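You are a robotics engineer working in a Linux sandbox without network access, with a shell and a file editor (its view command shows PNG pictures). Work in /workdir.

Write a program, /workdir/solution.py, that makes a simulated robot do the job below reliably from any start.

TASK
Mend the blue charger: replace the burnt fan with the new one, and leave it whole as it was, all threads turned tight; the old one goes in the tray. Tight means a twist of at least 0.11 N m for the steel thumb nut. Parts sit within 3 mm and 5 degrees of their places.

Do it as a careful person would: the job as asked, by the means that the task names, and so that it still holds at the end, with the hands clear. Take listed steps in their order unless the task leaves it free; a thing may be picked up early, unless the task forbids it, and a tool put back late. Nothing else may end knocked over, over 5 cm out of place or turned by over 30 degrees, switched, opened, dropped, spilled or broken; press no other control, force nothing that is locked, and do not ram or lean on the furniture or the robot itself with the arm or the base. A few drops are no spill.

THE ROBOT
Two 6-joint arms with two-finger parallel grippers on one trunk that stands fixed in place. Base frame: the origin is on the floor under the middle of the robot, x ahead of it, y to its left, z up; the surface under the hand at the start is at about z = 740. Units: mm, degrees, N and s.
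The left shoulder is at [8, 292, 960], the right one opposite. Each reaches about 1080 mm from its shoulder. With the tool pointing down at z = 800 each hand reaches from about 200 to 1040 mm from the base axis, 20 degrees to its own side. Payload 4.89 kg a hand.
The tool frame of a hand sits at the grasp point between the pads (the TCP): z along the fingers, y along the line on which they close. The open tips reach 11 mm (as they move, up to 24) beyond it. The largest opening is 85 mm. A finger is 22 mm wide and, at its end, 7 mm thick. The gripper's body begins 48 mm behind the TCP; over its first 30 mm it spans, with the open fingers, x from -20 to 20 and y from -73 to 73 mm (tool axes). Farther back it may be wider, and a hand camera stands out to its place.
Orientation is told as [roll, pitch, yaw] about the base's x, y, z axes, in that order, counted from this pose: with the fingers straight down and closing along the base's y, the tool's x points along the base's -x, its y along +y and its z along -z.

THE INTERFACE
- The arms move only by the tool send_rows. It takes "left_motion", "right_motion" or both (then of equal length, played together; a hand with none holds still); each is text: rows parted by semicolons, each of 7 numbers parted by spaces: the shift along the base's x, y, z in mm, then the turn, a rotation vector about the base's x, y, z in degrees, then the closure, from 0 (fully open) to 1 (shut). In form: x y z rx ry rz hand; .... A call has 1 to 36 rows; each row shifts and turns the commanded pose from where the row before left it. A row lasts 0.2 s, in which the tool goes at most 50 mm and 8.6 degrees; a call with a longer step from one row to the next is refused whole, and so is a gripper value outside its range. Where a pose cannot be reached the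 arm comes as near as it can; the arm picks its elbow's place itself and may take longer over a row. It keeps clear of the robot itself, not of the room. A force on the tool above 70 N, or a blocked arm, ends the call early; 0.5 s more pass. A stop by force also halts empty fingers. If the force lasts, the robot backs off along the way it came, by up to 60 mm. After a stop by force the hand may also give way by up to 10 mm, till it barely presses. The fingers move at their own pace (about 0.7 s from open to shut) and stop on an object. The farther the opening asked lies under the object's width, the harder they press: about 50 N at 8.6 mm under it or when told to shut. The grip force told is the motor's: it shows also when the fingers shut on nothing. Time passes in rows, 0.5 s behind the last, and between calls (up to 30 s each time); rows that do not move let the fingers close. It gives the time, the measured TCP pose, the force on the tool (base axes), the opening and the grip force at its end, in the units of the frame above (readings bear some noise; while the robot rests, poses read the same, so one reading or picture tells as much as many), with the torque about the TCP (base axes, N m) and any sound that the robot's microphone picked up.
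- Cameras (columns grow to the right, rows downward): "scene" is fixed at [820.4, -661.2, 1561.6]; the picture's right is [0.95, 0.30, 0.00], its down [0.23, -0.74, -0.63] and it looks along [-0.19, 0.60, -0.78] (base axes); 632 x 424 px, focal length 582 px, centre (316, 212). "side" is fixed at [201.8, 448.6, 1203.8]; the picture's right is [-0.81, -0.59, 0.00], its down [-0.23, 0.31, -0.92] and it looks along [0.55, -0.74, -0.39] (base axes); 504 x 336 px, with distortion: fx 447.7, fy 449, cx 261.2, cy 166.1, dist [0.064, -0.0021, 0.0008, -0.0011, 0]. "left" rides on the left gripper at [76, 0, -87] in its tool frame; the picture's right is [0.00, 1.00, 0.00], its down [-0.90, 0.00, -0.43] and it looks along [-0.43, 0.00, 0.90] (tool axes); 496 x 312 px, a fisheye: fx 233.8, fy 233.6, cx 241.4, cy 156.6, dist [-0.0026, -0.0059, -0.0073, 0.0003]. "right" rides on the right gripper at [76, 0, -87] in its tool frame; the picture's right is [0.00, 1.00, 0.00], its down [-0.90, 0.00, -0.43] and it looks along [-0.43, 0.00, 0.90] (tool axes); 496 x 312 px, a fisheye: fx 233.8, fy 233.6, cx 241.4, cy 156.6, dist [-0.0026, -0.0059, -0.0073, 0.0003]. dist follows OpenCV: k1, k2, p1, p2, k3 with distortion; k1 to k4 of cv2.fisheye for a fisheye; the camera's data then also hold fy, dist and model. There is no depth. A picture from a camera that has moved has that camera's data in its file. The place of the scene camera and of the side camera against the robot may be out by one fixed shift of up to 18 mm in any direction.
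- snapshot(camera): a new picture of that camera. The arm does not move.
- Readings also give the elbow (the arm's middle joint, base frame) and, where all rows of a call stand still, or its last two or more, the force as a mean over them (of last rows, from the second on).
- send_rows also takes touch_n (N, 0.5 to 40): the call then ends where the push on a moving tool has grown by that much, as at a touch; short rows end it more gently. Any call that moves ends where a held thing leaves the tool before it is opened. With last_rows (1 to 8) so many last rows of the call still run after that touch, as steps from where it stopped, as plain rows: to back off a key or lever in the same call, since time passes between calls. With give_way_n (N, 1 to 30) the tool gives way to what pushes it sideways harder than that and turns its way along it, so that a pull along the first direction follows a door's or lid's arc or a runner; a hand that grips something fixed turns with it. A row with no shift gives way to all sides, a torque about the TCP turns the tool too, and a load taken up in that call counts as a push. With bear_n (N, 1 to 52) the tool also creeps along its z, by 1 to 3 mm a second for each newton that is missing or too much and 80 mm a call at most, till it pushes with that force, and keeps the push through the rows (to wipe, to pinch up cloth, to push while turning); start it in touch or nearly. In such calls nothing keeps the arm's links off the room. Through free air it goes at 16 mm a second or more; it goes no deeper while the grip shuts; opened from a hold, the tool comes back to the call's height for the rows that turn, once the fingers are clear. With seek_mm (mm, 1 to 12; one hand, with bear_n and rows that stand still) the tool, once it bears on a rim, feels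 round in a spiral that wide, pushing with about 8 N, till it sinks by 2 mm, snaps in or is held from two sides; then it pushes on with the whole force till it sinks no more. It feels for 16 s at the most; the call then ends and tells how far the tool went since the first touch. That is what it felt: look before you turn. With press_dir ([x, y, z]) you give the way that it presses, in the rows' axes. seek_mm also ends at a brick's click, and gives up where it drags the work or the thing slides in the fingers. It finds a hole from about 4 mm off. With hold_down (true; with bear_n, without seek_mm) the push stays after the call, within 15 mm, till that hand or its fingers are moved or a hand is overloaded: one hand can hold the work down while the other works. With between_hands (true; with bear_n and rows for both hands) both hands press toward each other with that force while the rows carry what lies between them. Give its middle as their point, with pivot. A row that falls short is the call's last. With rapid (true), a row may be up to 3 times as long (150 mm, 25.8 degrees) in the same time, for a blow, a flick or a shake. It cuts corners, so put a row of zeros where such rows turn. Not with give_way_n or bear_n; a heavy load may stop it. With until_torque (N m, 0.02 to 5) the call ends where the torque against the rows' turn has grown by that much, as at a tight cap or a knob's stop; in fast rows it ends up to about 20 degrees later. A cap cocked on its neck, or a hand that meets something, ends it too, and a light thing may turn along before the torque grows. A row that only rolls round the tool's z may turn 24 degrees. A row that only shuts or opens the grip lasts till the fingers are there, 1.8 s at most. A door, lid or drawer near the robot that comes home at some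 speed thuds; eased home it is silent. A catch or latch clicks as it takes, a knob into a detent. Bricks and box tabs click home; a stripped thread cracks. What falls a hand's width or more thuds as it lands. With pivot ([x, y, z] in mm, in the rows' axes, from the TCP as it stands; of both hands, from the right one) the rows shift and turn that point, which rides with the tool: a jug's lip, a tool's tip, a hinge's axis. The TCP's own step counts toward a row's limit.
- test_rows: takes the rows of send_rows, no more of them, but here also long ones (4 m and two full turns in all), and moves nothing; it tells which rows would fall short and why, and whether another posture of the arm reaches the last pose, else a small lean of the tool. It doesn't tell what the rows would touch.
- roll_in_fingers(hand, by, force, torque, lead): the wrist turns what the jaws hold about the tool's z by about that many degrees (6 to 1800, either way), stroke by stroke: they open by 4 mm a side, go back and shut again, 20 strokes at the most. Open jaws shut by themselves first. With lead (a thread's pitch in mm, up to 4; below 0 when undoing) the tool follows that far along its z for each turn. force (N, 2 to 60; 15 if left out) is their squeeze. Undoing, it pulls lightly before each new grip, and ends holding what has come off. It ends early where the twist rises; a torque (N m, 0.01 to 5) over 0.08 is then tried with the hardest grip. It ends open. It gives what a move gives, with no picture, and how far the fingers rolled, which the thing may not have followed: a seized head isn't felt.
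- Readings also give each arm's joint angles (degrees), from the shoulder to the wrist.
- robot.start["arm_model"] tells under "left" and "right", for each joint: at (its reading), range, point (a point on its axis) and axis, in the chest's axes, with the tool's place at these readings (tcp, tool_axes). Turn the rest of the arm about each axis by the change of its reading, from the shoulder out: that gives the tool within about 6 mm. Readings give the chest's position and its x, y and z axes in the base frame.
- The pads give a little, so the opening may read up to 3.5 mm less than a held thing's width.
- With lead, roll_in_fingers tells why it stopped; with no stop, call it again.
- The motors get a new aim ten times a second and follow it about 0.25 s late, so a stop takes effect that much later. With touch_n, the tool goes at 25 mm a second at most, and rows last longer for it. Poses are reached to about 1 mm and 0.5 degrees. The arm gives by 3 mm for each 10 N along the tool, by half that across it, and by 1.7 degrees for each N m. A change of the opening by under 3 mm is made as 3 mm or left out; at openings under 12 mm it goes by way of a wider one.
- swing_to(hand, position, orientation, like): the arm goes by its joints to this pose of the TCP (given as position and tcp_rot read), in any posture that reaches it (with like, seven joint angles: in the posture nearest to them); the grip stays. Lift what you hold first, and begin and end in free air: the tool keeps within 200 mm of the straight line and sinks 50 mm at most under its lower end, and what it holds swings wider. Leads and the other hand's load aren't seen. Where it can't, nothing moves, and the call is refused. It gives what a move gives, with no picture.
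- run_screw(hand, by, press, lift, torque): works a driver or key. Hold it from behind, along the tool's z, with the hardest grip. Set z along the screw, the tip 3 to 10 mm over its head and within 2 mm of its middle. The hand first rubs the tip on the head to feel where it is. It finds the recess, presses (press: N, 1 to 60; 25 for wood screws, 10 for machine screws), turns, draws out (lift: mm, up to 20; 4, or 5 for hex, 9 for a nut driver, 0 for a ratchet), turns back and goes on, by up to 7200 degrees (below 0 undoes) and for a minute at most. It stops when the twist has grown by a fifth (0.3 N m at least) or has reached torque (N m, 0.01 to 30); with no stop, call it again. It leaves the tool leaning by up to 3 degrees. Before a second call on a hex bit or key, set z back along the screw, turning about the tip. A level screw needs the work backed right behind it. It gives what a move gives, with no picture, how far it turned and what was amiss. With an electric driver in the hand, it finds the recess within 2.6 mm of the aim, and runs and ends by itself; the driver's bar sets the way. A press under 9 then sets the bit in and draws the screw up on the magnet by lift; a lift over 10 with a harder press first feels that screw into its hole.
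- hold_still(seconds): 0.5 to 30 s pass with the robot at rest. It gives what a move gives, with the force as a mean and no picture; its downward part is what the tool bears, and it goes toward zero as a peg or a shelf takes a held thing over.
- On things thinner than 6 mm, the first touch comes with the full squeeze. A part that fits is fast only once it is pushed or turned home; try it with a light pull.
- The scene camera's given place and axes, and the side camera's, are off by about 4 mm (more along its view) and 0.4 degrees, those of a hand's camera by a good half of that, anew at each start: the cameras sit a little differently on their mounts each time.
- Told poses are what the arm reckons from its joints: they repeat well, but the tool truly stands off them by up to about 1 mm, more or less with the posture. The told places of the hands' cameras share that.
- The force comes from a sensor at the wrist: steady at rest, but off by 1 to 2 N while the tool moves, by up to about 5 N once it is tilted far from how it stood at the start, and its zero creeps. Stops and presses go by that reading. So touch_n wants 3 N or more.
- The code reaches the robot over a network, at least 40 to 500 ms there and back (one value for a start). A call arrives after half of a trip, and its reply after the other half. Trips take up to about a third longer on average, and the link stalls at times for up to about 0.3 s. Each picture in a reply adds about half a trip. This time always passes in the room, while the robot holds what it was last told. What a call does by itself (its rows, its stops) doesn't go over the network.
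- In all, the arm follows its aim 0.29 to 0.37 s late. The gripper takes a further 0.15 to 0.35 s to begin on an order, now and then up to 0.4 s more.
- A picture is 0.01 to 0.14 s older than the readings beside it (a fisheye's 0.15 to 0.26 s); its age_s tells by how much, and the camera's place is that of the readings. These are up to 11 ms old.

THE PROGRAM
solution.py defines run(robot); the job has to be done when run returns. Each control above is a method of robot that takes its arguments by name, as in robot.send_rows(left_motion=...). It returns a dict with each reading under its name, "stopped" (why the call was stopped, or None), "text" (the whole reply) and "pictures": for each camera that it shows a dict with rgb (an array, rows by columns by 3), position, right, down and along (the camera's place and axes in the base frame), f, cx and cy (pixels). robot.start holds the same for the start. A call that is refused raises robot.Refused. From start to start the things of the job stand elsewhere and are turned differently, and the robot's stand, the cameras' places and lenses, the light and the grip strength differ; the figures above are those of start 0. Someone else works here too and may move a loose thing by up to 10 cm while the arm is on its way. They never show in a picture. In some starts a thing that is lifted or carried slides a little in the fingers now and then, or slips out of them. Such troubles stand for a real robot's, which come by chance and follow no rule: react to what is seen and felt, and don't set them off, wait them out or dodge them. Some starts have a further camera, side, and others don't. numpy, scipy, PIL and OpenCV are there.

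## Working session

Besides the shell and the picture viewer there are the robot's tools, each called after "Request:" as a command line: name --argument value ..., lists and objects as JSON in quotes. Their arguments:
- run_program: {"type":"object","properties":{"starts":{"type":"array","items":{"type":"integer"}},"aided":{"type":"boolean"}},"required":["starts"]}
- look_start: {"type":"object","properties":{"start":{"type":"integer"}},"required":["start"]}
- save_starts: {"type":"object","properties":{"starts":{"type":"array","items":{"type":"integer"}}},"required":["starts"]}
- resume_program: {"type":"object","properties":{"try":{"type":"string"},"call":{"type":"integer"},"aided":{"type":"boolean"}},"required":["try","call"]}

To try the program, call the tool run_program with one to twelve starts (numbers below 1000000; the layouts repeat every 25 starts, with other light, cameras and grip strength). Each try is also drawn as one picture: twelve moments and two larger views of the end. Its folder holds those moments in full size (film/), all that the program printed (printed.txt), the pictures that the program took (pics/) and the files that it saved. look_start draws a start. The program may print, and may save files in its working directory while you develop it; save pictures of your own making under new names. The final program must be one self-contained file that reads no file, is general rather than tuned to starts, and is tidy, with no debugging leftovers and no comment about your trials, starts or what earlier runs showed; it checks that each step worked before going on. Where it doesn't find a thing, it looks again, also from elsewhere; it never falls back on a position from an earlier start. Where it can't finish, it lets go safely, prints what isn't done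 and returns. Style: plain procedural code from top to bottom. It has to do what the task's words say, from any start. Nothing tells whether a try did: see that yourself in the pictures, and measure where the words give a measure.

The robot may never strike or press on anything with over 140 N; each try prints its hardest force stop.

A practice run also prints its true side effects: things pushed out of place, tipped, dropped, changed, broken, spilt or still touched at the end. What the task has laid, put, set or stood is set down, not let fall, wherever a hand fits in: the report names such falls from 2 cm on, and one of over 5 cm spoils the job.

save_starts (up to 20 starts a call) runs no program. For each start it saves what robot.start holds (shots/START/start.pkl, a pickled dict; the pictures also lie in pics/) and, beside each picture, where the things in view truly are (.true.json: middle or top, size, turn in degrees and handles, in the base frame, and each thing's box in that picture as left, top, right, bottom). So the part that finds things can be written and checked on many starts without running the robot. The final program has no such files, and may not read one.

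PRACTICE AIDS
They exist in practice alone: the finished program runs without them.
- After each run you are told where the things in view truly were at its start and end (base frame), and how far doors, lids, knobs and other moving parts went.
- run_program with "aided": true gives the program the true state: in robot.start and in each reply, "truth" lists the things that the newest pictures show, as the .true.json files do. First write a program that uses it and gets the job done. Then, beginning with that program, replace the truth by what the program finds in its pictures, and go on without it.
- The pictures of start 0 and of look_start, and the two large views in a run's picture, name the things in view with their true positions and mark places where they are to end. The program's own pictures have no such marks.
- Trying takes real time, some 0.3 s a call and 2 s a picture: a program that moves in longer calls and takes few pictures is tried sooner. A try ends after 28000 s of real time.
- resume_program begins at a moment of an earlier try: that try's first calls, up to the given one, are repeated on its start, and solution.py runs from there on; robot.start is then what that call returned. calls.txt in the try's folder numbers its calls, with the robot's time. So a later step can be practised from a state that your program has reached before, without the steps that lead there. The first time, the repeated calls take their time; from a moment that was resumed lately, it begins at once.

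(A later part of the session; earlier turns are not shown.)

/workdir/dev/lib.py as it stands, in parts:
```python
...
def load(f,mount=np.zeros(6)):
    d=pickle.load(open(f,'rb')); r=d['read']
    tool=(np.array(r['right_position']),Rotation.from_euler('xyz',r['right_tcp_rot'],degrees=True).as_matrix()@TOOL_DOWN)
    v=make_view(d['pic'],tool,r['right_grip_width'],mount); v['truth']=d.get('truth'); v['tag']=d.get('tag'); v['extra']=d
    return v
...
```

```bash
cd /workdir; cat dev/lib.py dev/base.py dev/t8.py dev/t9.py; cat dev/e6.py
```

```text
import pickle,glob,os
_d=os.path.dirname(os.path.abspath(__file__))
for f in ['p1_head.py','p2_motion.py','p3_vision.py','p4_find.py']:
    if os.path.exists(_d+'/'+f): exec(compile(open(_d+'/'+f).read(),f,'exec'))
np.set_printoptions(precision=2,suppress=True,linewidth=200)
def load(f,mount=np.zeros(6)):
    d=pickle.load(open(f,'rb')); r=d['read']
    tool=(np.array(r['right_position']),Rotation.from_euler('xyz',r['right_tcp_rot'],degrees=True).as_matrix()@TOOL_DOWN)
    v=make_view(d['pic'],tool,r['right_grip_width'],mount); v['truth']=d.get('truth'); v['tag']=d.get('tag'); v['extra']=d
    return v
def draw(view,items,sc=3,box=None):
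    im=cv2.resize((255*(view['rgb'][...,::-1]/255)**0.75).astype(np.uint8),None,fx=sc,fy=sc,interpolation=cv2.INTER_CUBIC)
    for model,pose,boxes in items:
        m=match_edges(view,model,pose,2,boxes)
        if not len(m[0]): continue
        e=misses(view,pose,m); uv=project(view,place(pose,m[0][:,:3]))
        for u,x,s in zip(uv,e,m[3]):
            cv2.circle(im,tuple(int(round(t)) for t in (u+0.5)*sc-0.5),1,(0,255,0) if abs(x)<0.8 and s>2 else (0,0,255),-1)
    if box: im=im[box[1]*sc:box[3]*sc,box[0]*sc:box[2]*sc]
    return np.ascontiguousarray(im)
def sheet(ims,cols,out='/workdir/v/a.png'):
    ims=list(ims)
    while len(ims)%cols: ims.append(ims[0]*0)
    cv2.imwrite(out,np.vstack([np.hstack(ims[k:k+cols]) for k in range(0,len(ims),cols)]))
import math
import pickle
import numpy as np
import cv2
from scipy.spatial.transform import Rotation as Rot

DOWN = np.diag([-1.0, 1.0, -1.0])
S = {}

def tool_axes(rpy):
    return Rot.from_euler('xyz', rpy, degrees=True).as_matrix() @ DOWN

def rz(a):
    return Rot.from_euler('z', a, degrees=True).as_matrix()

def note(r):
    S['r'] = r
    return r

def pose(hand):
    r = S['r']
    return np.array(r[hand + '_position'], float), np.array(r[hand + '_tcp_rot'], float)

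def brief(tag, hand='right'):
    r = S['r']
    print(tag, 't', r['clock'], r[hand + '_position'], r[hand + '_tcp_rot'], 'F', r[hand + '_force'], 'T', r[hand + '_ft_torque'], 'w', r[hand + '_grip_width'], r[hand + '_finger_force'], 'stop', (r['stopped'] or '')[:60], r.get('sound', ''))

def rows_text(rows):
    return '; '.join(' '.join('%.3f' % v for v in row) for row in rows)

def send(robot, rows, **kw):
    return note(robot.send_rows(right_motion=rows_text(rows), **kw))

def move(robot, p, yaw, grip, step=45, settle=1, **kw):
    p0, r0 = pose('right')
    d = np.array(p, float) - p0
    tilt = np.array([-r0[0], -r0[1], 0.0])
    rows = []
    if np.abs(tilt).max() > 0.25:
        rows.append([0, 0, 0, *(rz(r0[2]) @ tilt), grip])
    w = yaw - r0[2]
    n = max(1, math.ceil(np.linalg.norm(d) / step), math.ceil(abs(w) / 8.4))
    rows += [[*(d / n), 0, 0, w / n, grip]] * n + [[0] * 6 + [grip]] * settle
    while rows:
        r = send(robot, rows[:36], **kw)
        rows = rows[36:]
        if r['stopped']:
            break
    return r

def short(r):
    return ' | '.join(l for l in r['text'].split('\n') if not l.startswith(('left', 'chest', 'right_elbow')))

def tr(truth, names):
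    for t in truth:
        if t['name'] in names and 'centre' in t:
            print('    ', t['name'], t['centre'], t['yaw'], t['tilt'], t['foot_top_z'])

def snap(robot, cam, name):
    r = robot.snapshot(camera=cam)
    pic = r['pictures'][cam]
    d = dict(pic=pic, read={k: v for k, v in S['r'].items() if k not in ('pictures',)}, truth=r.get('truth'))
    pickle.dump(d, open(name + '.pkl', 'wb'))
    S['truth'] = r.get('truth')
    return pic

def thing(truth, name):
    if isinstance(truth, dict):
        truth = truth['things']
    return [t for t in truth if t['name'] == name and 'centre' in t]

def project(pic, pts):
    """Pixel places of base-frame points."""
    d = np.asarray(pts, float) - pic['position']
    x, y, z = d @ pic['right'], d @ pic['down'], d @ pic['along']
    k = pic.get('dist')
    if pic.get('model') == 'fisheye':
        r = np.hypot(x, y) + 1e-9
        t = np.arctan2(r, z)
        t2 = t * t
        s = t * (1 + t2 * (k[0] + t2 * (k[1] + t2 * (k[2] + t2 * k[3])))) / r
        s = np.where(t > 1.45, 1e3, s)
        u, v = x * s, y * s
    else:
        z = np.maximum(z, 1e-3)
        u, v = x / z, y / z
        if k is not None:
            r2 = np.minimum(u * u + v * v, 4)
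            s = 1 + r2 * (k[0] + r2 * (k[1] + r2 * k[4]))
            u, v = (u * s + 2 * k[2] * u * v + k[3] * (r2 + 2 * u * u), v * s + k[2] * (r2 + 2 * v * v) + 2 * k[3] * u * v)
    return np.stack([pic['f'] * u + pic['cx'], pic.get('fy', pic['f']) * v + pic['cy']], -1)

def plan_view(pic, c, yaw, half, res, img=None):
    """Top view: columns along local x, rows along local -y."""
    a = np.arange(-half, half + res / 2, res)
    X, Y = np.meshgrid(a, -a)
    P = np.stack([X, Y, 0 * X], -1) @ rz(yaw).T + np.asarray(c, float)
    uv = project(pic, P).astype(np.float32)
    return cv2.remap(pic['rgb'] if img is None else img, uv[..., 0], uv[..., 1], cv2.INTER_CUBIC)
from lib import *
R7='../runs/007_start0/'
mount=np.load('mount0.npy'); pose=flat_pose(620.74,-145.41,798,-85.65)
model=np.vstack([frame(-80.6,-40.4,-18,18,0,BLUER),ring(0,0,0,26.5,BLUER)])
V=[load(R7+'bare%d.pkl'%k,mount) for k in range(7)]+[load(R7+'new_held1.pkl',mount)]
Ms=[match_edges(v,model,pose,3,[(v['tool'],(-31,-31,-5),(40,31,28))] if k==7 else []) for k,v in enumerate(V)]
def groups(M):
    return np.array([(M[:,0]==-80.6)&(M[:,3]==-1),M[:,0]==-40.4,abs(M[:,1])==18,abs(np.hypot(M[:,0],M[:,1])-26.5)<.01]).T*1.0
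def res(x,detail=False):
    P=flat_pose(x[6],x[7],798,x[8]); out=[]
    for v,m in zip(V,Ms):
        M=m[0].copy(); G=groups(M); d=G@x[9:13]; M[:,:2]+=M[:,3:5]*d[:,None]
        M[:,2]+=G[:,3]*x[13]
        e=misses(mounted(v['picture'],x[:6]),P,(M,)+m[1:])*(m[3]>5); out.append(e)
        if detail:
            Mo=m[0]; k=G[:,3]>0; G=np.c_[G[:,:2],Mo[:,1]==-18,Mo[:,1]==18]
            A=np.c_[m[2],np.ones(len(e))][k]; c=np.linalg.lstsq(A,e[k],rcond=None)[0]
            print(' '.join('%5.2f(%.2f)'%(np.median(e[g>0]),np.std(e[g>0])) if g.sum()>3 else '     -     ' for g in G.T),c,np.std(e[k]-A@c).round(2))
    return np.concatenate(out+[x[:3]/2.5,x[3:6]/0.25,x[13:]/3])
s=least_squares(res,np.r_[mount,pose[0][:2],yaw_of(pose),np.zeros(5)],loss='soft_l1',f_scale=0.3)
print(s.x,np.sqrt(np.mean(s.fun**2)))
res(s.x,True)
mount=s.x[:6]; np.save('mount0.npy',mount)
pose=flat_pose(*s.x[6:8],798,s.x[8])

rows=[[],[],[],[]]
for k in range(7):
    v=load(R7+'bare%d.pkl'%k,mount)
    P,_,_=fit_edges(v,np.vstack([frame(-81,-40.5,-18.15,18.15,0,BLUER),ring(0,0,0,26.7,BLUER)]),pose,[1,1,0,0,0,0.05])
    m=match_edges(v,frame(-85,85,-52,52,0,LESS_BLUE,WALL_HIDDEN,8),P,4); M=m[0]
    e=misses(v,P,m)
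    sc=np.sum((project(v,place(P,M[:,:3]+np.c_[M[:,3:5],0*M[:,0]]))-project(v,place(P,M[:,:3])))*m[2],1); e=-e/sc
    eye=local(P,v['pose'][0]); tan=np.sum((M[:,:2]-eye[:2])*M[:,3:5],1)/eye[2]
    for a,g in zip(rows,[M[:,0]==-85,M[:,0]==85,M[:,1]==-52,M[:,1]==52]):
        if g.sum()>5: a.append((round(tan[g].mean(),2),round(np.median(e[g]),2),round(e[g].std(),2)))
for r in rows: print(np.array(sorted(r)).tolist())
from lib import *
R3='../runs/003_start0/';R5='../runs/005_start0/';R6='../runs/006_start0/';R7='../runs/007_start0/'
mount=np.load('mount0.npy')
ims=[]
def go(f,name,guess,held=False):
    v=load(f+'.pkl',mount)
    if held: g=(v['tool'][0]+[0,0,guess],about_z(yaw_of(v['tool'])))
    else: g=flat_pose(*guess)
    p3,q,n=fit_edges(v,MODELS[name],g,[2,2,0,0,0,2])
    p6,q6,n6=fit_edges(v,MODELS[name],p3,[2,2,2,3,3,2],reaches=(2,2))
    if held: 
        T=(v['tool'][0],v['tool'][1]@TOOL_DOWN); p3r,p6r=relative(T,p3),relative(T,p6)
    else: p3r,p6r=p3,p6
    print('%-14s'%f.split('/')[-1],p3r[0],'%.2f'%yaw_of(p3r),'%.2f %d'%(q,n),'| 6dof',p6r[0],turn_of(about_z(-yaw_of(p6r))@p6r[1])[:2],'%.2f %.2f'%(yaw_of(p6r),q6))
    c=project(v,place(p6,[0,0,HEIGHT[name]])).astype(int)
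    ims.append(cv2.copyMakeBorder(draw(v,[(MODELS[name],p6,[])],3),300,300,300,300,0)[c[1]*3+100:c[1]*3+500,c[0]*3+100:c[0]*3+500])
for k in (1,2,3): go(R3+'b%d'%k,'guard',(621.5,-145.5,833,-86))
for k in ('guard_on0','guard_at','guard_shut'): go(R6+k,'guard',(621,-145.5,833,-86))
for k in ('guard_shut','guard_held0','guard_held1','guard_held2'): go(R6+k,'guard',-21.3,True)
for k in ('guard_mat0','guard_mat1'): go(R6+k,'guard',(750,-300,742,-86))
for k in ('after_guard','filter_at','filter_shut'): go(R6+k,'filter',(621,-145.5,823,-86))
for k in ('filter_shut','filter_held0','filter_held1','filter_held2'): go(R6+k,'filter',-21.5,True)
for k in ('filter_mat0','filter_mat1'): go(R6+k,'filter',(750,-200,742,-86))
for k in ('after_filter','old_at'): go(R6+k,'old fan',(621,-145.5,798,-86))
for k in (R3+'c1',R3+'c2',R7+'new_mat0',R7+'new_at',R7+'new_shut'): go(k,'new fan',(823.8,-56.5,742,-100))
for k in ('new_shut','new_held0','new_held1','new_held2'): go(R7+k,'new fan',-27.2,True)
sheet([ims[k] for k in (1,5,7,9,14,16,22,27,30)],5)

ALL = ['steel thumb nut', 'blue charger', 'grey finger guard', 'white dust filter', 'burnt fan', 'new fan']

def run(robot):
    note(robot.start)
    T = robot.start['truth']
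    move(robot, [709, 40, 900], 90, 0)
    r = move(robot, [709, 40, 830], 90, 0)
    print(r['text'])
    move(robot, [709, -100, 950], 0, 0)
    p = np.array(r['left_position'])
    d = (np.array([450, 480, 1080]) - p) / 10
    note(robot.send_rows(left_motion=rows_text([[*d, 0, 0, 0, 0]] * 10)))
    move(robot, [709, 40, 900], 90, 0)
    r = move(robot, [709, 40, 830], 90, 0)
    print(short(r))
    move(robot, [750, -100, 900], 90, 0)
    rng = np.random.default_rng(0)
    cmd = np.zeros(3)
    log = []
    def go(tag, steps):
        nonlocal cmd
        r = send(robot, [[*s, 0, 0, 0, 0] for s in steps])
        cmd = cmd + np.sum(steps, 0)
        log.append((tag, cmd.copy(), r['right_position'], r['right_tcp_rot']))
    go('zero', [[0, 0, 0]])
    for k in range(14):
        go('long', [rng.uniform(-15, 15, 3), [0, 0, 0]])
        if k < 3:
            go('wait', [[0, 0, 0]] * 3)
    for k in range(14):
        go('short', [rng.uniform(-0.6, 0.6, 3) * [1, 1, 0], [0, 0, 0]])
    for k in range(14):
        a = np.array([3, 3, 4.0])
        go('loop', [a + rng.uniform(-0.6, 0.6, 3) * [1, 1, 0], [0, 0, 0], -a, [0, 0, 0]])
    for k in range(14):
        a = np.array([3, 3, 4.0])
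        go('slow', [a + rng.uniform(-0.6, 0.6, 3) * [1, 1, 0], -a / 2, -a / 4, -a / 8, -a / 8, [0, 0, 0]])
    for k in range(14):
        a = np.array([1, 1, 1.0])
        go('dither', [2 * a + rng.uniform(-0.6, 0.6, 3) * [1, 1, 0], -3.4 * a, 2.4 * a, -1.6 * a, 0.9 * a, -0.3 * a, [0, 0, 0]])
    pickle.dump(log, open('log.pkl', 'wb'))
```

View /workdir/start0/pics/000_scene.png

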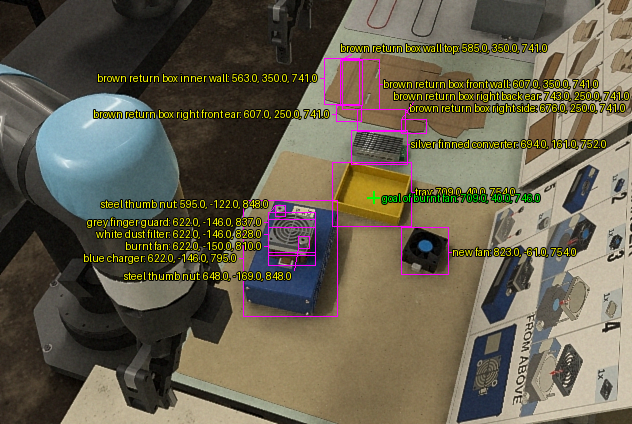

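```bash
cd /workdir; ls runs/007_start0 runs/007_start0/pics | head -70; cat runs/007_start0/calls.txt | tail -8; cat dev/e5.py; cat dev/show.py dev/crop.py; ls shots/0 shots/0/pics; cat shots/0/pics/000_scene.true.json | head -c 3500
```

```text
runs/007_start0:
bare0.pkl
bare1.pkl
bare2.pkl
bare3.pkl
bare4.pkl
bare5.pkl
bare6.pkl
calls.txt
film
film.png
in_tray.pkl
new_at.pkl
new_held0.pkl
new_held1.pkl
new_held2.pkl
new_mat0.pkl
new_shut.pkl
old_held0.pkl
over_tray.pkl
pics
printed.txt
solution.py

runs/007_start0/pics:
167_right.json
167_right.png
196_right.json
196_right.png
204_right.json
204_right.png
207_right.json
207_right.png
209_right.json
209_right.png
211_right.json
211_right.png
213_right.json
213_right.png
215_right.json
215_right.png
219_right.json
219_right.png
221_right.json
221_right.png
225_right.json
225_right.png
227_right.json
227_right.png
229_right.json
229_right.png
231_right.json
231_right.png
233_right.json
233_right.png
235_right.json
235_right.png
203 511.1 s send_rows
204 511.3 s snapshot
205 513.0 s send_rows
206 513.1 s snapshot
207 515.2 s send_rows
208 515.4 s snapshot
209 516.8 s send_rows
210 517.0 s snapshot

ALL = ['steel thumb nut', 'blue charger', 'grey finger guard', 'white dust filter', 'burnt fan', 'new fan']

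def g(w):
    return 1 - w / 85.0

def run(robot):
    note(robot.start)
    c = np.array([621.2, -145.7]); Y = 94
    move(robot, [*c, 882], Y, 1, step=4, touch_n=8); brief('off')
    snap(robot, 'right', 'old_held0')
    for dx, dy, da in ((0, 0, 0), (0.8, 0, 0), (1.6, 0, 0), (0, -1.6, 0), (0, 0, 2), (2.6, 0, 0)):
        q = c + [dx, dy]
        move(robot, [*q, 900], Y + da, 1)
        move(robot, [*q, 882], Y + da, 1); brief('over %s %s %s' % (dx, dy, da))
        r = move(robot, [*q, 868], Y + da, 1, step=1.5, touch_n=6); brief('   down')
        tr(r['truth'], ['burnt fan'])
        p, a = pose('right')
        move(robot, [*p[:2], 882], a[2], 1, step=5)
    move(robot, [*c, 900], Y, 1)
    move(robot, [709, 40, 900], 90, 1)
    snap(robot, 'right', 'over_tray')
    move(robot, [709, 40, 780], 90, 1)
    move(robot, [709, 40, 765], 90, 1, step=1.5, touch_n=4); brief('tray')
    send(robot, [[0] * 6 + [g(70)]])
    move(robot, [709, 40, 820], 90, g(70))
    snap(robot, 'right', 'in_tray'); tr(S['truth'], ALL)
    move(robot, [709, 40, 900], 90, 0)
    for k, (dx, dy, z, y) in enumerate(((0, 0, 880, 94), (0, 50, 880, 94), (0, 30, 930, 94), (30, 0, 880, 4), (0, -50, 880, -86), (-30, 0, 880, 184), (0, 0, 875, 94))):
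        if y == 184:
            move(robot, [c[0], c[1], 880], 45, 0)
            y = 175
        move(robot, [c[0] + dx, c[1] + dy, z], y, 0)
        snap(robot, 'right', 'bare%d' % k)
    n = np.array([823.8, -56.6])
    move(robot, [*c, 900], 80, g(72))
    move(robot, [*n, 900], 80, g(72))
    move(robot, [*n, 810], 80, g(72)); snap(robot, 'right', 'new_mat0')
    move(robot, [*n, 769], 80, g(72)); snap(robot, 'right', 'new_at')
    send(robot, [[0] * 6 + [1]]); brief('shut')
    snap(robot, 'right', 'new_shut')
    move(robot, [*n, 890], 80, 1)
    snap(robot, 'right', 'new_held0')
    move(robot, [c[0] - 4, c[1] + 55, 890], Y, 1)
    snap(robot, 'right', 'new_held1')
    move(robot, [*c, 885], Y, 1)
    snap(robot, 'right', 'new_held2'); tr(S['truth'], ALL); brief('end')
import sys,pickle,cv2,numpy as np
# usage: show.py out scale cols files...
out,sc,cols=sys.argv[1],float(sys.argv[2]),int(sys.argv[3])
ims=[]
for f in sys.argv[4:]:
    if f.endswith('.pkl'):
        im=pickle.load(open(f,'rb'))['pic']['rgb'][...,::-1].copy()
    else: im=cv2.imread(f)
    im=cv2.resize(im,None,fx=sc,fy=sc,interpolation=cv2.INTER_CUBIC)
    cv2.putText(im,f.split('/')[-1],(5,20),0,0.6,(0,255,255),2)
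    ims.append(im)
H=max(i.shape[0] for i in ims);W=max(i.shape[1] for i in ims)
ims=[cv2.copyMakeBorder(i,0,H-i.shape[0],0,W-i.shape[1],0) for i in ims]
while len(ims)%cols: ims.append(ims[0]*0)
cv2.imwrite(out,np.vstack([np.hstack(ims[k:k+cols]) for k in range(0,len(ims),cols)]))
import sys,pickle,cv2,numpy as np
out,sc,cols=sys.argv[1],float(sys.argv[2]),int(sys.argv[3])
x0,y0,x1,y1=map(int,sys.argv[4].split(','))
ims=[]
for f in sys.argv[5:]:
    im=pickle.load(open(f,'rb'))['pic']['rgb'][...,::-1].copy() if f.endswith('.pkl') else cv2.imread(f)
    im=cv2.resize(im[y0:y1,x0:x1],None,fx=sc,fy=sc,interpolation=cv2.INTER_CUBIC)
    im=(255*(im/255.)**0.75).astype(np.uint8)
    cv2.putText(im,f.split('/')[-1],(5,20),0,0.6,(0,255,255),2)
    ims.append(im)
while len(ims)%cols: ims.append(ims[0]*0)
cv2.imwrite(out,np.vstack([np.hstack(ims[k:k+cols]) for k in range(0,len(ims),cols)]))
shots/0:
pics
start.pkl

shots/0/pics:
000_left.json
000_left.png
000_left.true.json
000_right.json
000_right.png
000_right.true.json
000_scene.json
000_scene.png
000_scene.true.json
000_side.json
000_side.png
000_side.true.json
{"time_s": 0.0, "things": [{"name": "blue charger", "centre": [622.0, -146.0, 795.0], "size": [176.0, 108.0, 108.0], "yaw": -86.0, "tilt": 0, "foot_top_z": [742.0, 849.0], "box": [243, 200, 337, 316]}, {"name": "new fan", "centre": [823.0, -61.0, 754.0], "size": [69.0, 60.0, 25.0], "yaw": -100.0, "tilt": 0, "foot_top_z": [742.0, 767.0], "box": [401, 227, 448, 274]}, {"name": "white dust filter", "centre": [622.0, -146.0, 828.0], "size": [60.0, 60.0, 10.0], "yaw": -86.0, "tilt": 0, "foot_top_z": [823.0, 833.0], "box": [268, 219, 315, 255]}, {"name": "grey finger guard", "centre": [622.0, -146.0, 837.0], "size": [60.0, 60.0, 9.0], "yaw": -86.0, "tilt": 0, "foot_top_z":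 [833.0, 842.0], "box": [268, 212, 315, 252]}, {"name": "steel thumb nut", "centre": [595.0, -122.0, 848.0], "size": [16.0, 16.0, 14.0], "yaw": -86.0, "tilt": 0, "foot_top_z": [841.0, 855.0], "box": [275, 205, 285, 216]}, {"name": "steel thumb nut", "centre": [648.0, -169.0, 848.0], "size": [16.0, 16.0, 14.0], "yaw": -86.0, "tilt": 0, "foot_top_z": [841.0, 855.0], "box": [298, 236, 309, 248]}, {"name": "burnt fan", "centre": [622.0, -150.0, 810.0], "size": [69.0, 60.0, 25.0], "yaw": -86.0, "tilt": 0, "foot_top_z": [798.0, 823.0], "box": [268, 227, 315, 265]}, {"name": "tray", "top": [709.0, 40.0, 746.0], "size": [94.0, 110.0], "yaw": -90.0}, {"name": "silver finned converter", "centre": [694.0, 161.0, 752.0], "size": [102.0, 50.0, 24.0], "yaw": 3.0, "tilt": 0, "foot_top_z": [740.0, 764.0], "box": [351, 130, 407, 164]}, {"name": "tray", "centre": [709.0, 40.0, 754.0], "size": [104.0, 120.0, 24.0], "yaw": -90.0, "tilt": 0, "foot_top_z": [742.0, 766.0], "box": [332, 162, 411, 226]}, {"name": "brown return box right front ear", "centre": [607.0, 250.0, 741.0], "handles": [[589.0, 254.0, 741.0]], "moves": "turns", "axis": [0.0, 1.0, 0.0], "pivot": [630.0, 249.0, 741.0], "now": -0.0, "shut_open": [90.0, 0.0], "box": [336, 105, 361, 121]}, {"name": "brown return box right side", "centre": [676.0, 250.0, 741.0], "moves": "turns", "axis": [-1.0, 0.0, 0.0], "pivot": [676.0, 269.0, 741.0], "now": 0.0, "shut_open": [90.0, 0.0], "box": [357, 109, 405, 131]}, {"name": "brown return box right back ear", "centre": [743.0, 250.0, 741.0], "handles": [[759.0, 254.0, 741.0]], "moves": "turns", "axis": [0.0, -1.0, 0.0], "pivot": [721.0, 249.0, 741.0], "now": 0.0, "shut_open": [90.0, 0.0], "box": [401, 119, 426, 133]}, {"name": "brown return box inner wall", "centre": [563.0, 350.0, 741.0], "handles":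 [[552.0, 350.0, 741.0]], "moves": "turns", "axis": [0.0, 1.0, 0.0], "pivot": [582.0, 350.0, 741.0], "now": 0.0, "shut_open": [90.0, 0.0], "box": [324, 58, 359, 104]}, {"name": "brown return box wall top", "centre": [585.0, 350.0, 741.0], "moves": "turns", "axis": [0.0, 1.0, 0.0], "pivot": [589.0, 350.0, 741.0], "now": -0.0, "shut_open": [90.0, 0.0], "box": [340, 60, 362, 105]}, {"name": "brown return box front wall", "centre": [607.0, 350.0, 741.0], "moves": "turns", "axis": [0.0, 1.0, 0.0], "pivot": [627.0, 350.0, 741.0], "now": -0.0, "shut_open": [90.0, 0.0], "box": [342, 59, 379, 109]}]}
```

```bash
cd /workdir; python3 dev/show.py v/a.png 1.0 3 runs/003_start0/a0.pkl runs/003_start0/b0.pkl runs/003_start0/b1.pkl runs/003_start0/b2.pkl runs/003_start0/b3.pkl runs/003_start0/c0.pkl runs/007_start0/new_held0.pkl runs/007_start0/new_held1.pkl runs/007_start0/new_held2.pkl runs/006_start0/nut_held.pkl runs/006_start0/nut_mat1.pkl runs/007_start0/over_tray.pkl; python3 - <<'E'
import pickle
for f in 'a0 b0 b1 b2 b3 c0'.split():
    r=pickle.load(open('/workdir/runs/003_start0/%s.pkl'%f,'rb'))['read']; print(f,r['right_position'],r['right_tcp_rot'])
print(r.keys()); print(r['text'])
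E
cat runs/007_start0/printed.txt | tail -40
```

```text
a0 [621.8, -146.1, 999.8] [-0.1, 0.0, 0.0]
b0 [622.0, -145.7, 929.8] [0.1, -0.1, 4.1]
b1 [621.8, -145.6, 880.4] [0.1, -0.1, 4.1]
b2 [621.9, -145.7, 880.6] [0.0, 0.1, 93.7]
b3 [621.8, -145.9, 880.4] [-0.1, -0.2, -85.8]
c0 [822.2, -60.7, 898.9] [0.1, 0.2, -9.8]
dict_keys(['stopped', 'text', 'clock', 'left_position', 'left_tcp_rot', 'left_force', 'left_ft_torque', 'left_grip_width', 'left_finger_force', 'left_joint angles', 'left_elbow', 'right_position', 'right_tcp_rot', 'right_force', 'right_ft_torque', 'right_grip_width', 'right_finger_force', 'right_joint angles', 'right_elbow', "right joints allow a turn about the tool's z of", 'chest position', 'chest axes', 'truth'])
clock: 20.1
left_position: [555.6, 74.0, 1023.7]
left_tcp_rot: [0.0, 0.0, 0.1]
left_force: [0.1, -0.2, 0.0]
left_ft_torque: [0.02, 0.02, 0.0]
left_grip_width: 85.1
left_finger_force: 0.0
left_joint angles: [22.1, 15.2, 0.0, 90.2, 105.5, 90.0, 22.2]
left_elbow: [160.9, 371.0, 1370.0]
right_position: [822.2, -60.7, 898.9]
right_tcp_rot: [0.1, 0.2, -9.8]
right_force: [-0.1, -0.3, 0.4]
right_ft_torque: [0.05, -0.02, -0.01]
right_grip_width: 85.1
right_finger_force: 0.1
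right_joint angles: [16.0, 54.5, 0.0, 45.1, 99.5, 89.8, 25.9]
right_elbow: [390.8, -318.0, 1206.9]
right joints allow a turn about the tool's z of: [150.0, -200.0]
chest position: [-0.0, 0.0, 960.0]
chest axes: [[1.0, 0.0001, 0.0001], [-0.0001, 1.0, 0.0], [-0.0001, 0.0, 1.0]]
off t 412.2 [621.0, -145.7, 881.5] [-0.2, -0.1, 94.0] F [0.3, -0.3, -1.1] T [0.03, 0.06, -0.04] w 60.0 49.2 stop  
over 0 0 0 t 414.8 [621.1, -145.6, 882.0] [-0.2, -0.1, 94.0] F [-0.3, 0.1, -0.8] T [-0.02, -0.04, 0.01] w 60.0 49.5 stop  
   down t 417.8 [621.2, -145.5, 868.3] [-0.2, -0.1, 94.0] F [0.3, 0.1, -1.0] T [0.0, 0.05, 0.01] w 60.0 49.8 stop  
     burnt fan [622.0, -150.0, 853.0] -86.0 0 [840.0, 865.0]
over 0.8 0 0 t 421.8 [621.8, -145.3, 881.7] [-0.2, -0.1, 94.0] F [-0.5, 0.3, -0.3] T [-0.03, -0.07, 0.0] w 60.0 49.1 stop  
   down t 423.9 [621.2, -145.1, 875.8] [-0.1, -0.1, 94.0] F [-0.9, -0.4, 0.6] T [0.09, 0.03, 0.01] w 60.0 49.1 stop stopped in row 7 (right hand): the force on the tool changed 
     burnt fan [622.0, -150.0, 860.0] -86.0 0 [847.0, 873.0]
over 1.6 0 0 t 427.6 [622.5, -145.8, 881.9] [-0.2, -0.1, 94.0] F [0.3, -0.1, -0.3] T [0.01, 0.03, 0.0] w 60.0 49.3 stop  
   down t 429.8 [623.3, -145.7, 877.4] [-0.2, -0.1, 94.0] F [0.4, 0.2, 0.6] T [0.0, 0.04, 0.0] w 60.0 50.0 stop stopped in row 7 (right hand): the force on the tool changed 
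     burnt fan [624.0, -151.0, 862.0] -86.0 0 [849.0, 875.0]
over 0 -1.6 0 t 433.3 [621.1, -146.8, 882.1] [-0.2, -0.1, 94.0] F [0.0, -0.2, -0.4] T [0.03, -0.01, 0.0] w 60.0 49.4 stop  
   down t 435.6 [621.3, -147.2, 876.2] [-0.3, -0.4, 94.0] F [0.2, 0.8, -0.5] T [0.08, 0.01, 0.03] w 60.0 49.5 stop stopped in row 8 (right hand): the force on the tool changed 
     burnt fan [622.0, -152.0, 860.0] -86.0 1 [847.0, 874.0]
over 0 0 2 t 439.5 [621.0, -145.7, 882.0] [0.1, 0.2, 95.9] F [-0.2, -0.1, -1.0] T [0.01, -0.02, 0.0] w 60.0 49.4 stop  
   down t 441.7 [620.9, -145.3, 875.8] [0.1, 0.2, 95.8] F [-0.4, 0.7, 0.2] T [-0.04, 0.02, -0.09] w 60.0 49.5 stop stopped in row 8 (right hand): the force on the tool changed 
     burnt fan [622.0, -150.0, 860.0] -84.0 0 [847.0, 873.0]
over 2.6 0 0 t 445.4 [624.0, -145.6, 882.1] [0.1, 0.2, 94.2] F [0.4, 0.1, -1.2] T [0.01, 0.06, 0.0] w 60.0 49.1 stop  
   down t 447.5 [624.0, -145.4, 877.4] [0.2, 0.1, 93.7] F [0.4, 0.3, 0.5] T [0.0, 0.05, 0.01] w 60.0 49.8 stop stopped in row 7 (right hand): the force on the tool changed 
     burnt fan [625.0, -150.0, 862.0] -86.0 0 [849.0, 874.0]
tray t 473.6 [708.6, 40.5, 896.1] [0.1, -0.3, 89.8] F [0.5, -0.4, -0.4] T [0.05, 0.07, 0.0] w 60.0 49.7 stop  
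     blue charger [621.0, -146.0, 795.0] -86.0 0 [742.0, 849.0]
     new fan [823.0, -61.0, 754.0] -100.0 0 [742.0, 767.0]
     white dust filter [750.0, -200.0, 747.0] -86.0 0 [742.0, 752.0]
     grey finger guard [751.0, -300.0, 746.0] -86.0 0 [742.0, 751.0]
     steel thumb nut [602.0, -320.0, 749.0] -75.0 0 [742.0, 756.0]
     steel thumb nut [650.0, -321.0, 749.0] 91.0 0 [742.0, 756.0]
     burnt fan [709.0, 36.0, 758.0] -93.0 0 [746.0, 771.0]
shut t 511.1 [824.2, -56.9, 769.2] [-0.2, 0.1, 80.0] F [0.0, 0.0, 0.1] T [0.01, 0.0, 0.01] w 60.0 49.1 stop  
     blue charger [621.0, -146.0, 795.0] -86.0 0 [742.0, 849.0]
     new fan [622.0, -150.0, 871.0] -86.0 0 [858.0, 883.0]
     white dust filter [750.0, -200.0, 747.0] -86.0 0 [742.0, 752.0]
     grey finger guard [751.0, -300.0, 746.0] -86.0 0 [742.0, 751.0]
     steel thumb nut [602.0, -320.0, 749.0] -75.0 0 [742.0, 756.0]
     steel thumb nut [650.0, -321.0, 749.0] 91.0 0 [742.0, 756.0]
     burnt fan [709.0, 36.0, 758.0] -93.0 0 [746.0, 771.0]
end t 516.8 [621.5, -146.0, 885.6] [-0.1, 0.2, 94.0] F [0.1, -0.2, -0.5] T [0.03, 0.04, 0.0] w 60.0 49.6 stop  
```

View /workdir/v/a.png

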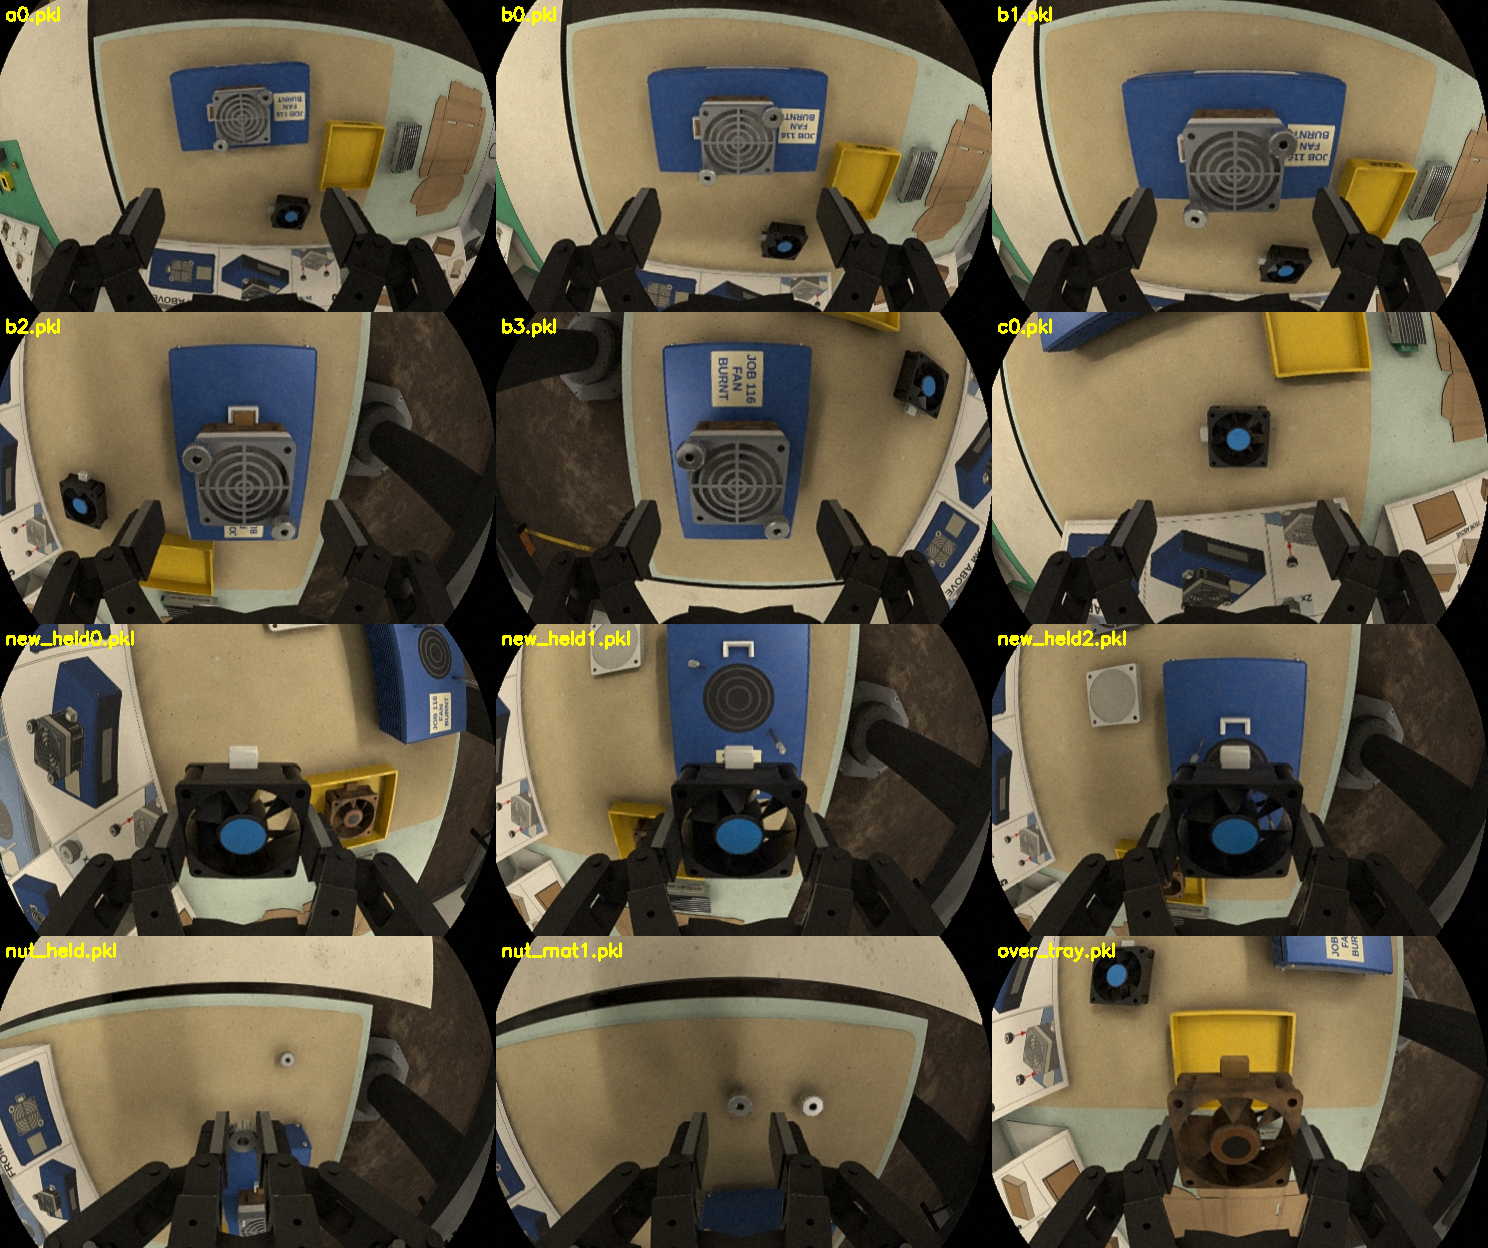

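```bash
cd /workdir; python3 dev/crop.py v/a.png 4 3 160,110,330,270 runs/007_start0/new_held0.pkl runs/007_start0/new_held1.pkl runs/007_start0/new_mat0.pkl runs/006_start0/guard_held0.pkl runs/006_start0/filter_held0.pkl runs/006_start0/nut_held.pkl
```

```text
(no output)
```

View /workdir/v/a.png

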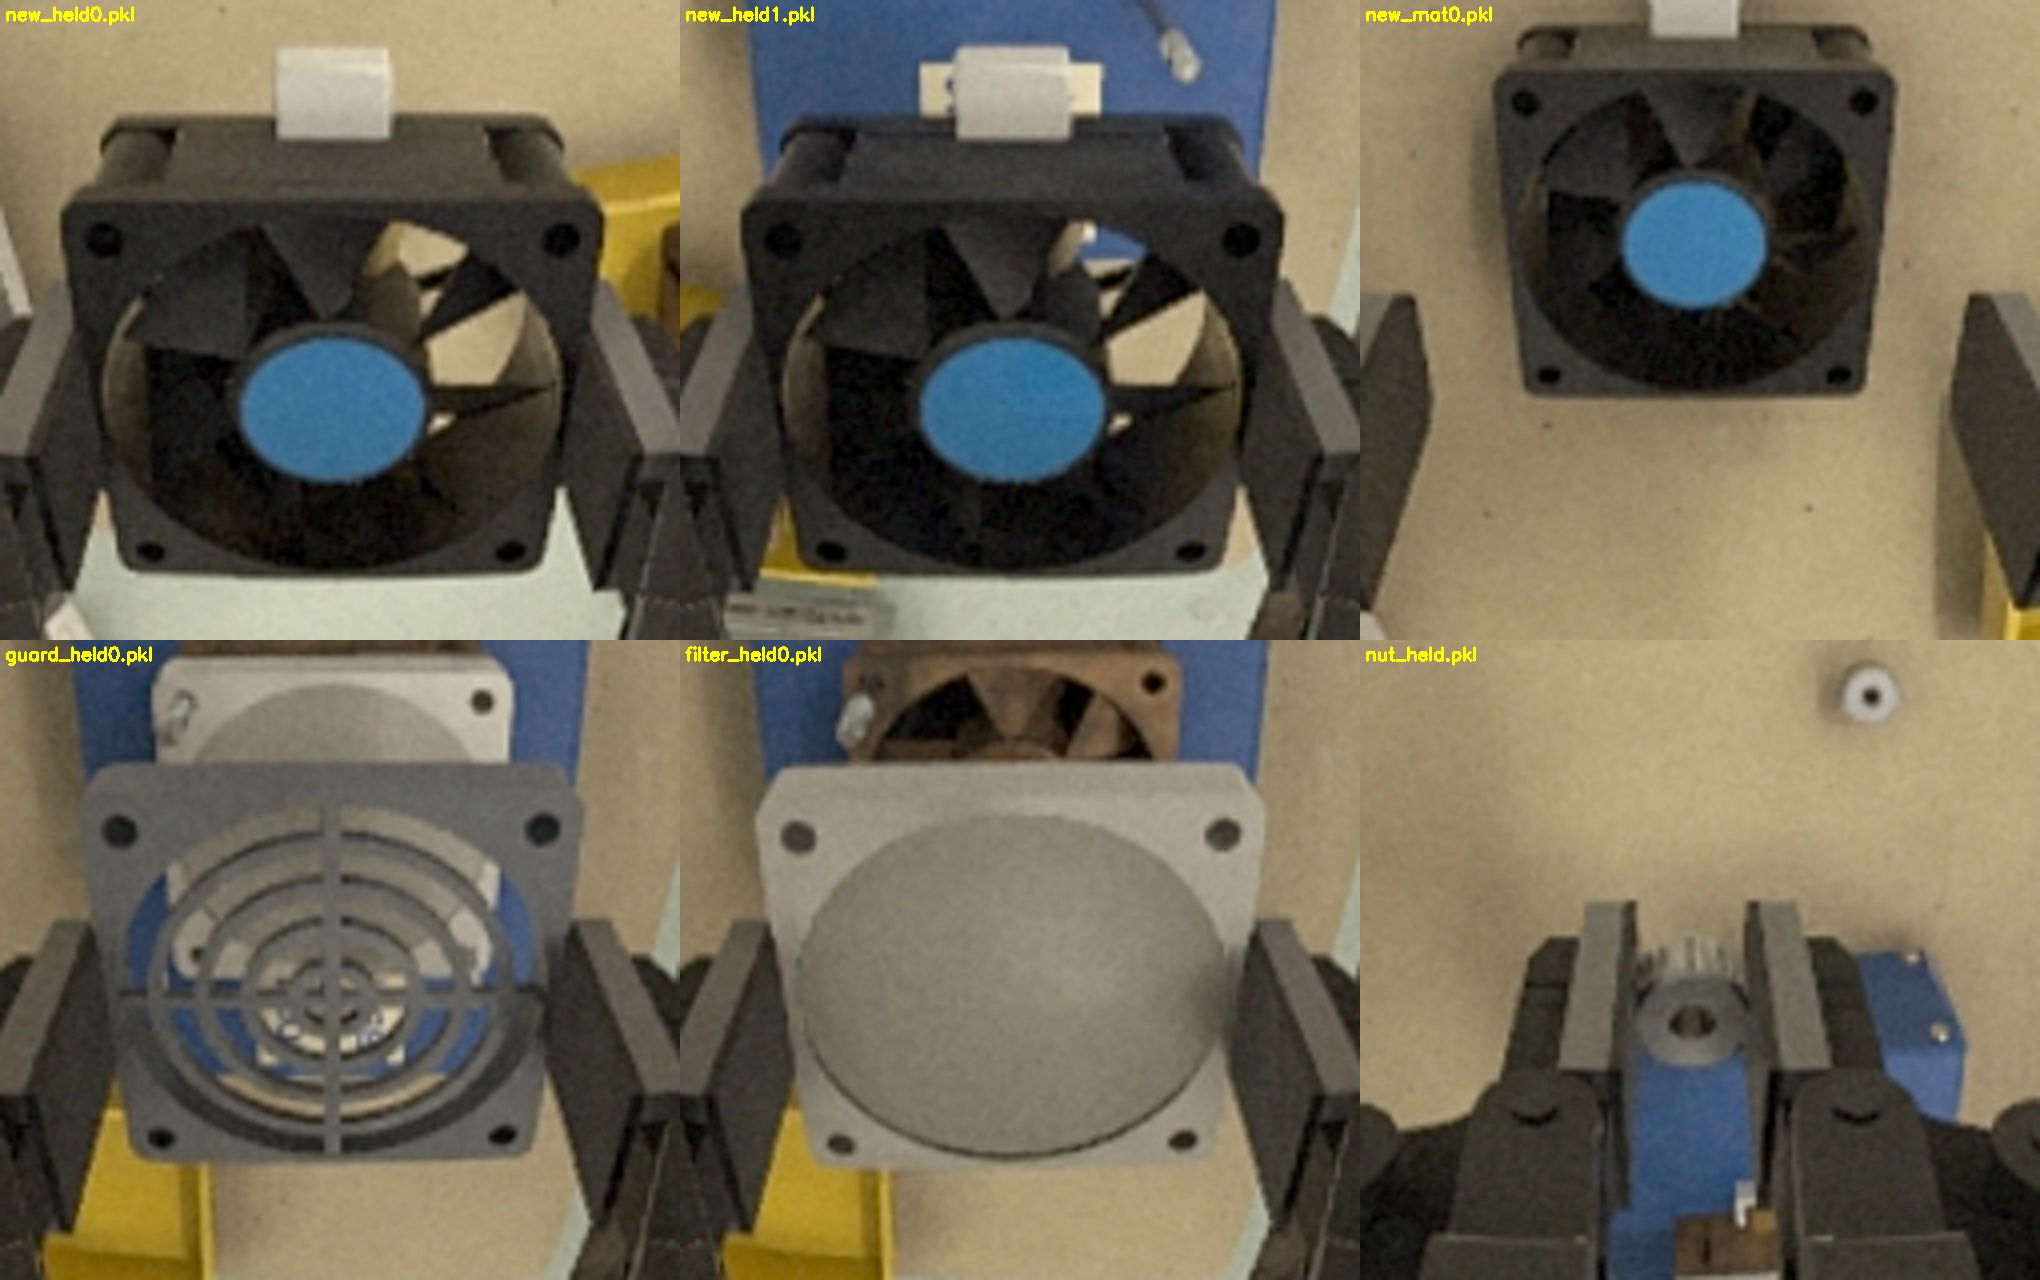

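```bash
cd /workdir; python3 - <<'E'
import pickle,numpy as np
for n in (0,3,7):
    s=pickle.load(open('shots/%d/start.pkl'%n,'rb'))
    print(n,s['chest position'],s['chest axes'],s['left_position'],s['right_position'],s['right_tcp_rot'],s['left_tcp_rot'])
    m=s['arm_model']['right']
    print(m if n==0 else '')
P=np.array([[*pickle.load(open('shots/%d/start.pkl'%n,'rb'))['left_position'],*pickle.load(open('shots/%d/start.pkl'%n,'rb'))['right_position']] for n in range(25)])
print(P.min(0),P.max(0))
log=pickle.load(open('runs/008_start0/log.pkl','rb'))
p0=np.array(log[0][2])
for t,c,p,r in log[:36]: print(t,c.round(1),(np.array(p)-p0-c).round(1),r)
E
```

```text
0 [-0.0, 0.0, 960.0] [[1.0, 0.0004, 0.0], [-0.0004, 1.0, 0.0], [0.0, 0.0, 1.0]] [555.5, 74.1, 1023.6] [623.3, -449.6, 1020.2] [0.0, 0.0, 0.0] [0.0, 0.0, 0.1]
{'at': [-16.78, 9.96, 0.0, 97.31, 107.24, 89.98, -16.78], 'range': [[-170.0, 170.0], [-95.0, 112.0], [0.0, 0.0], [2.0, 164.0], [-66.0, 273.0], [-170.0, 170.0], [-175.0, 175.0]], 'point': [[60.0, -420.0, 0.0], [99.9, -287.9, 0.0], [99.9, -287.9, 0.0], [132.4, -434.5, 418.6], [490.8, -542.6, 302.2], [527.5, -421.0, 302.2], [623.2, -449.8, 202.2]], 'axis': [[0.0, 0.0, 1.0], [0.2887, 0.9574, 0.0], [0.0, 0.0, 0.0], [0.2887, 0.9574, 0.0], [-0.2887, -0.9574, 0.0], [-0.9574, 0.2887, 0.0004], [-0.0003, 0.0005, -1.0]], 'slides': [False, False, False, False, False, False, False], 'tcp': [623.1, -449.8, 60.2], 'tool_axes': [[-1.0, 0.0001, 0.0003], [0.0001, 1.0, 0.0005], [-0.0003, 0.0005, -1.0]]}
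3 [-0.0, -0.1, 960.1] [[1.0, 0.0, 0.0], [0.0, 1.0, 0.0], [0.0, 0.0, 1.0]] [698.1, 285.3, 1023.2] [691.4, -255.2, 1021.2] [0.0, 0.0, 0.0] [0.0, 0.0, 0.0]

7 [-0.1, 0.1, 960.0] [[1.0, 0.0004, 0.0], [-0.0004, 1.0, 0.0], [0.0, 0.0, 1.0]] [546.1, 126.9, 1088.0] [580.8, -371.2, 1025.8] [-0.2, -0.1, 0.1] [0.0, -0.1, 0.1]

[ 509.    72.7 1012.3  514.2 -491.6 1010. ] [ 698.1  292.9 1116.5  691.4 -188.9 1117.2]
zero [0. 0. 0.] [0. 0. 0.] [0.2, 0.2, 90.3]
long [  4.1  -6.9 -13.8] [-0.7  0.2 -0.3] [0.2, 0.2, 90.3]
wait [  4.1  -6.9 -13.8] [-0.6  0.3 -0.2] [0.2, 0.2, 90.3]
long [-10.4   2.5  -1.4] [ 0.2 -0.3 -0.2] [0.2, 0.2, 90.3]
wait [-10.4   2.5  -1.4] [ 0.1 -0.3 -0.4] [0.2, 0.2, 90.3]
long [-7.2  9.4 -0.1] [-0.1  0.3 -0.7] [0.2, 0.3, 90.3]
wait [-7.2  9.4 -0.1] [-0.1  0.3 -0.6] [0.2, 0.2, 90.3]
long [  5.9  18.9 -15. ] [-0.2  0.7 -0.1] [0.2, 0.3, 90.3]
long [16.6  4.9 -8.1] [0.1 0.3 0.1] [0.2, 0.2, 90.3]
long [ 6.8 15.8 -6.9] [-0.2  0.2 -0. ] [0.2, 0.3, 90.3]
long [  0.8  13.4 -21. ] [-0.3  0.5  0.1] [0.2, 0.2, 90.3]
long [-10.4  18.6 -16.6] [-0.5  0.8 -0.3] [0.2, 0.3, 90.3]
long [-7.  15.1 -1.7] [ 0.1  0.  -0.5] [0.2, 0.2, 90.3]
long [ 7.5 20.6  2.8] [-0.6  0.2 -0.5] [0.2, 0.3, 90.3]
long [13.1 17.3 -8.1] [0.3 0.9 0. ] [0.2, 0.2, 90.3]
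long [ 19.8  18.1 -13.8] [ 0.2  0.5 -0.5] [0.2, 0.3, 90.3]
long [19.3 29.7 -0.8] [-0.4  0.8 -1. ] [0.2, 0.3, 90.3]
long [15.1 31.9 -6.1] [ 0.2  0.5 -0.5] [0.2, 0.2, 90.3]
short [15.2 31.7 -6.1] [ 0.1  0.7 -0.5] [0.2, 0.2, 90.3]
short [15.6 31.4 -6.1] [-0.1  0.2 -0.4] [0.2, 0.2, 90.3]
short [15.1 31.8 -6.1] [-0.   0.8 -0.6] [0.2, 0.3, 90.3]
short [14.8 32.2 -6.1] [ 0.3  0.4 -0.5] [0.2, 0.2, 90.3]
short [14.6 31.8 -6.1] [-0.4  0.5 -0.3] [0.2, 0.2, 90.3]
short [15.  31.5 -6.1] [ 0.3  1.  -0.4] [0.2, 0.2, 90.3]
short [14.9 31.1 -6.1] [-0.6  0.2 -0.2] [0.2, 0.2, 90.3]
short [15.  30.9 -6.1] [-0.7  0.4 -0.3] [0.2, 0.2, 90.3]
short [14.6 31.4 -6.1] [-0.3  0.7 -0.4] [0.2, 0.3, 90.3]
short [14.1 31.6 -6.1] [ 0.2  0.5 -0.4] [0.2, 0.2, 90.3]
short [14.1 32.1 -6.1] [ 0.2 -0.  -0.4] [0.2, 0.2, 90.3]
short [14.  32.2 -6.1] [-0.2  1.  -0.4] [0.2, 0.3, 90.3]
short [14.5 32.2 -6.1] [-0.7  0.9 -0.3] [0.2, 0.2, 90.3]
short [14.5 32.2 -6.1] [-0.7  0.9 -0.4] [0.2, 0.2, 90.3]
loop [14.4 32.5 -6.1] [-0.3  0.8  0.1] [0.2, 0.2, 90.3]
loop [14.9 32.1 -6.1] [0.2 0.4 0. ] [0.2, 0.2, 90.3]
loop [15.4 32.6 -6.1] [-0.8  0.8 -0.4] [0.2, 0.2, 90.3]
loop [15.9 33.2 -6.1] [-0.1  0.3 -0.1] [0.2, 0.2, 90.3]
```

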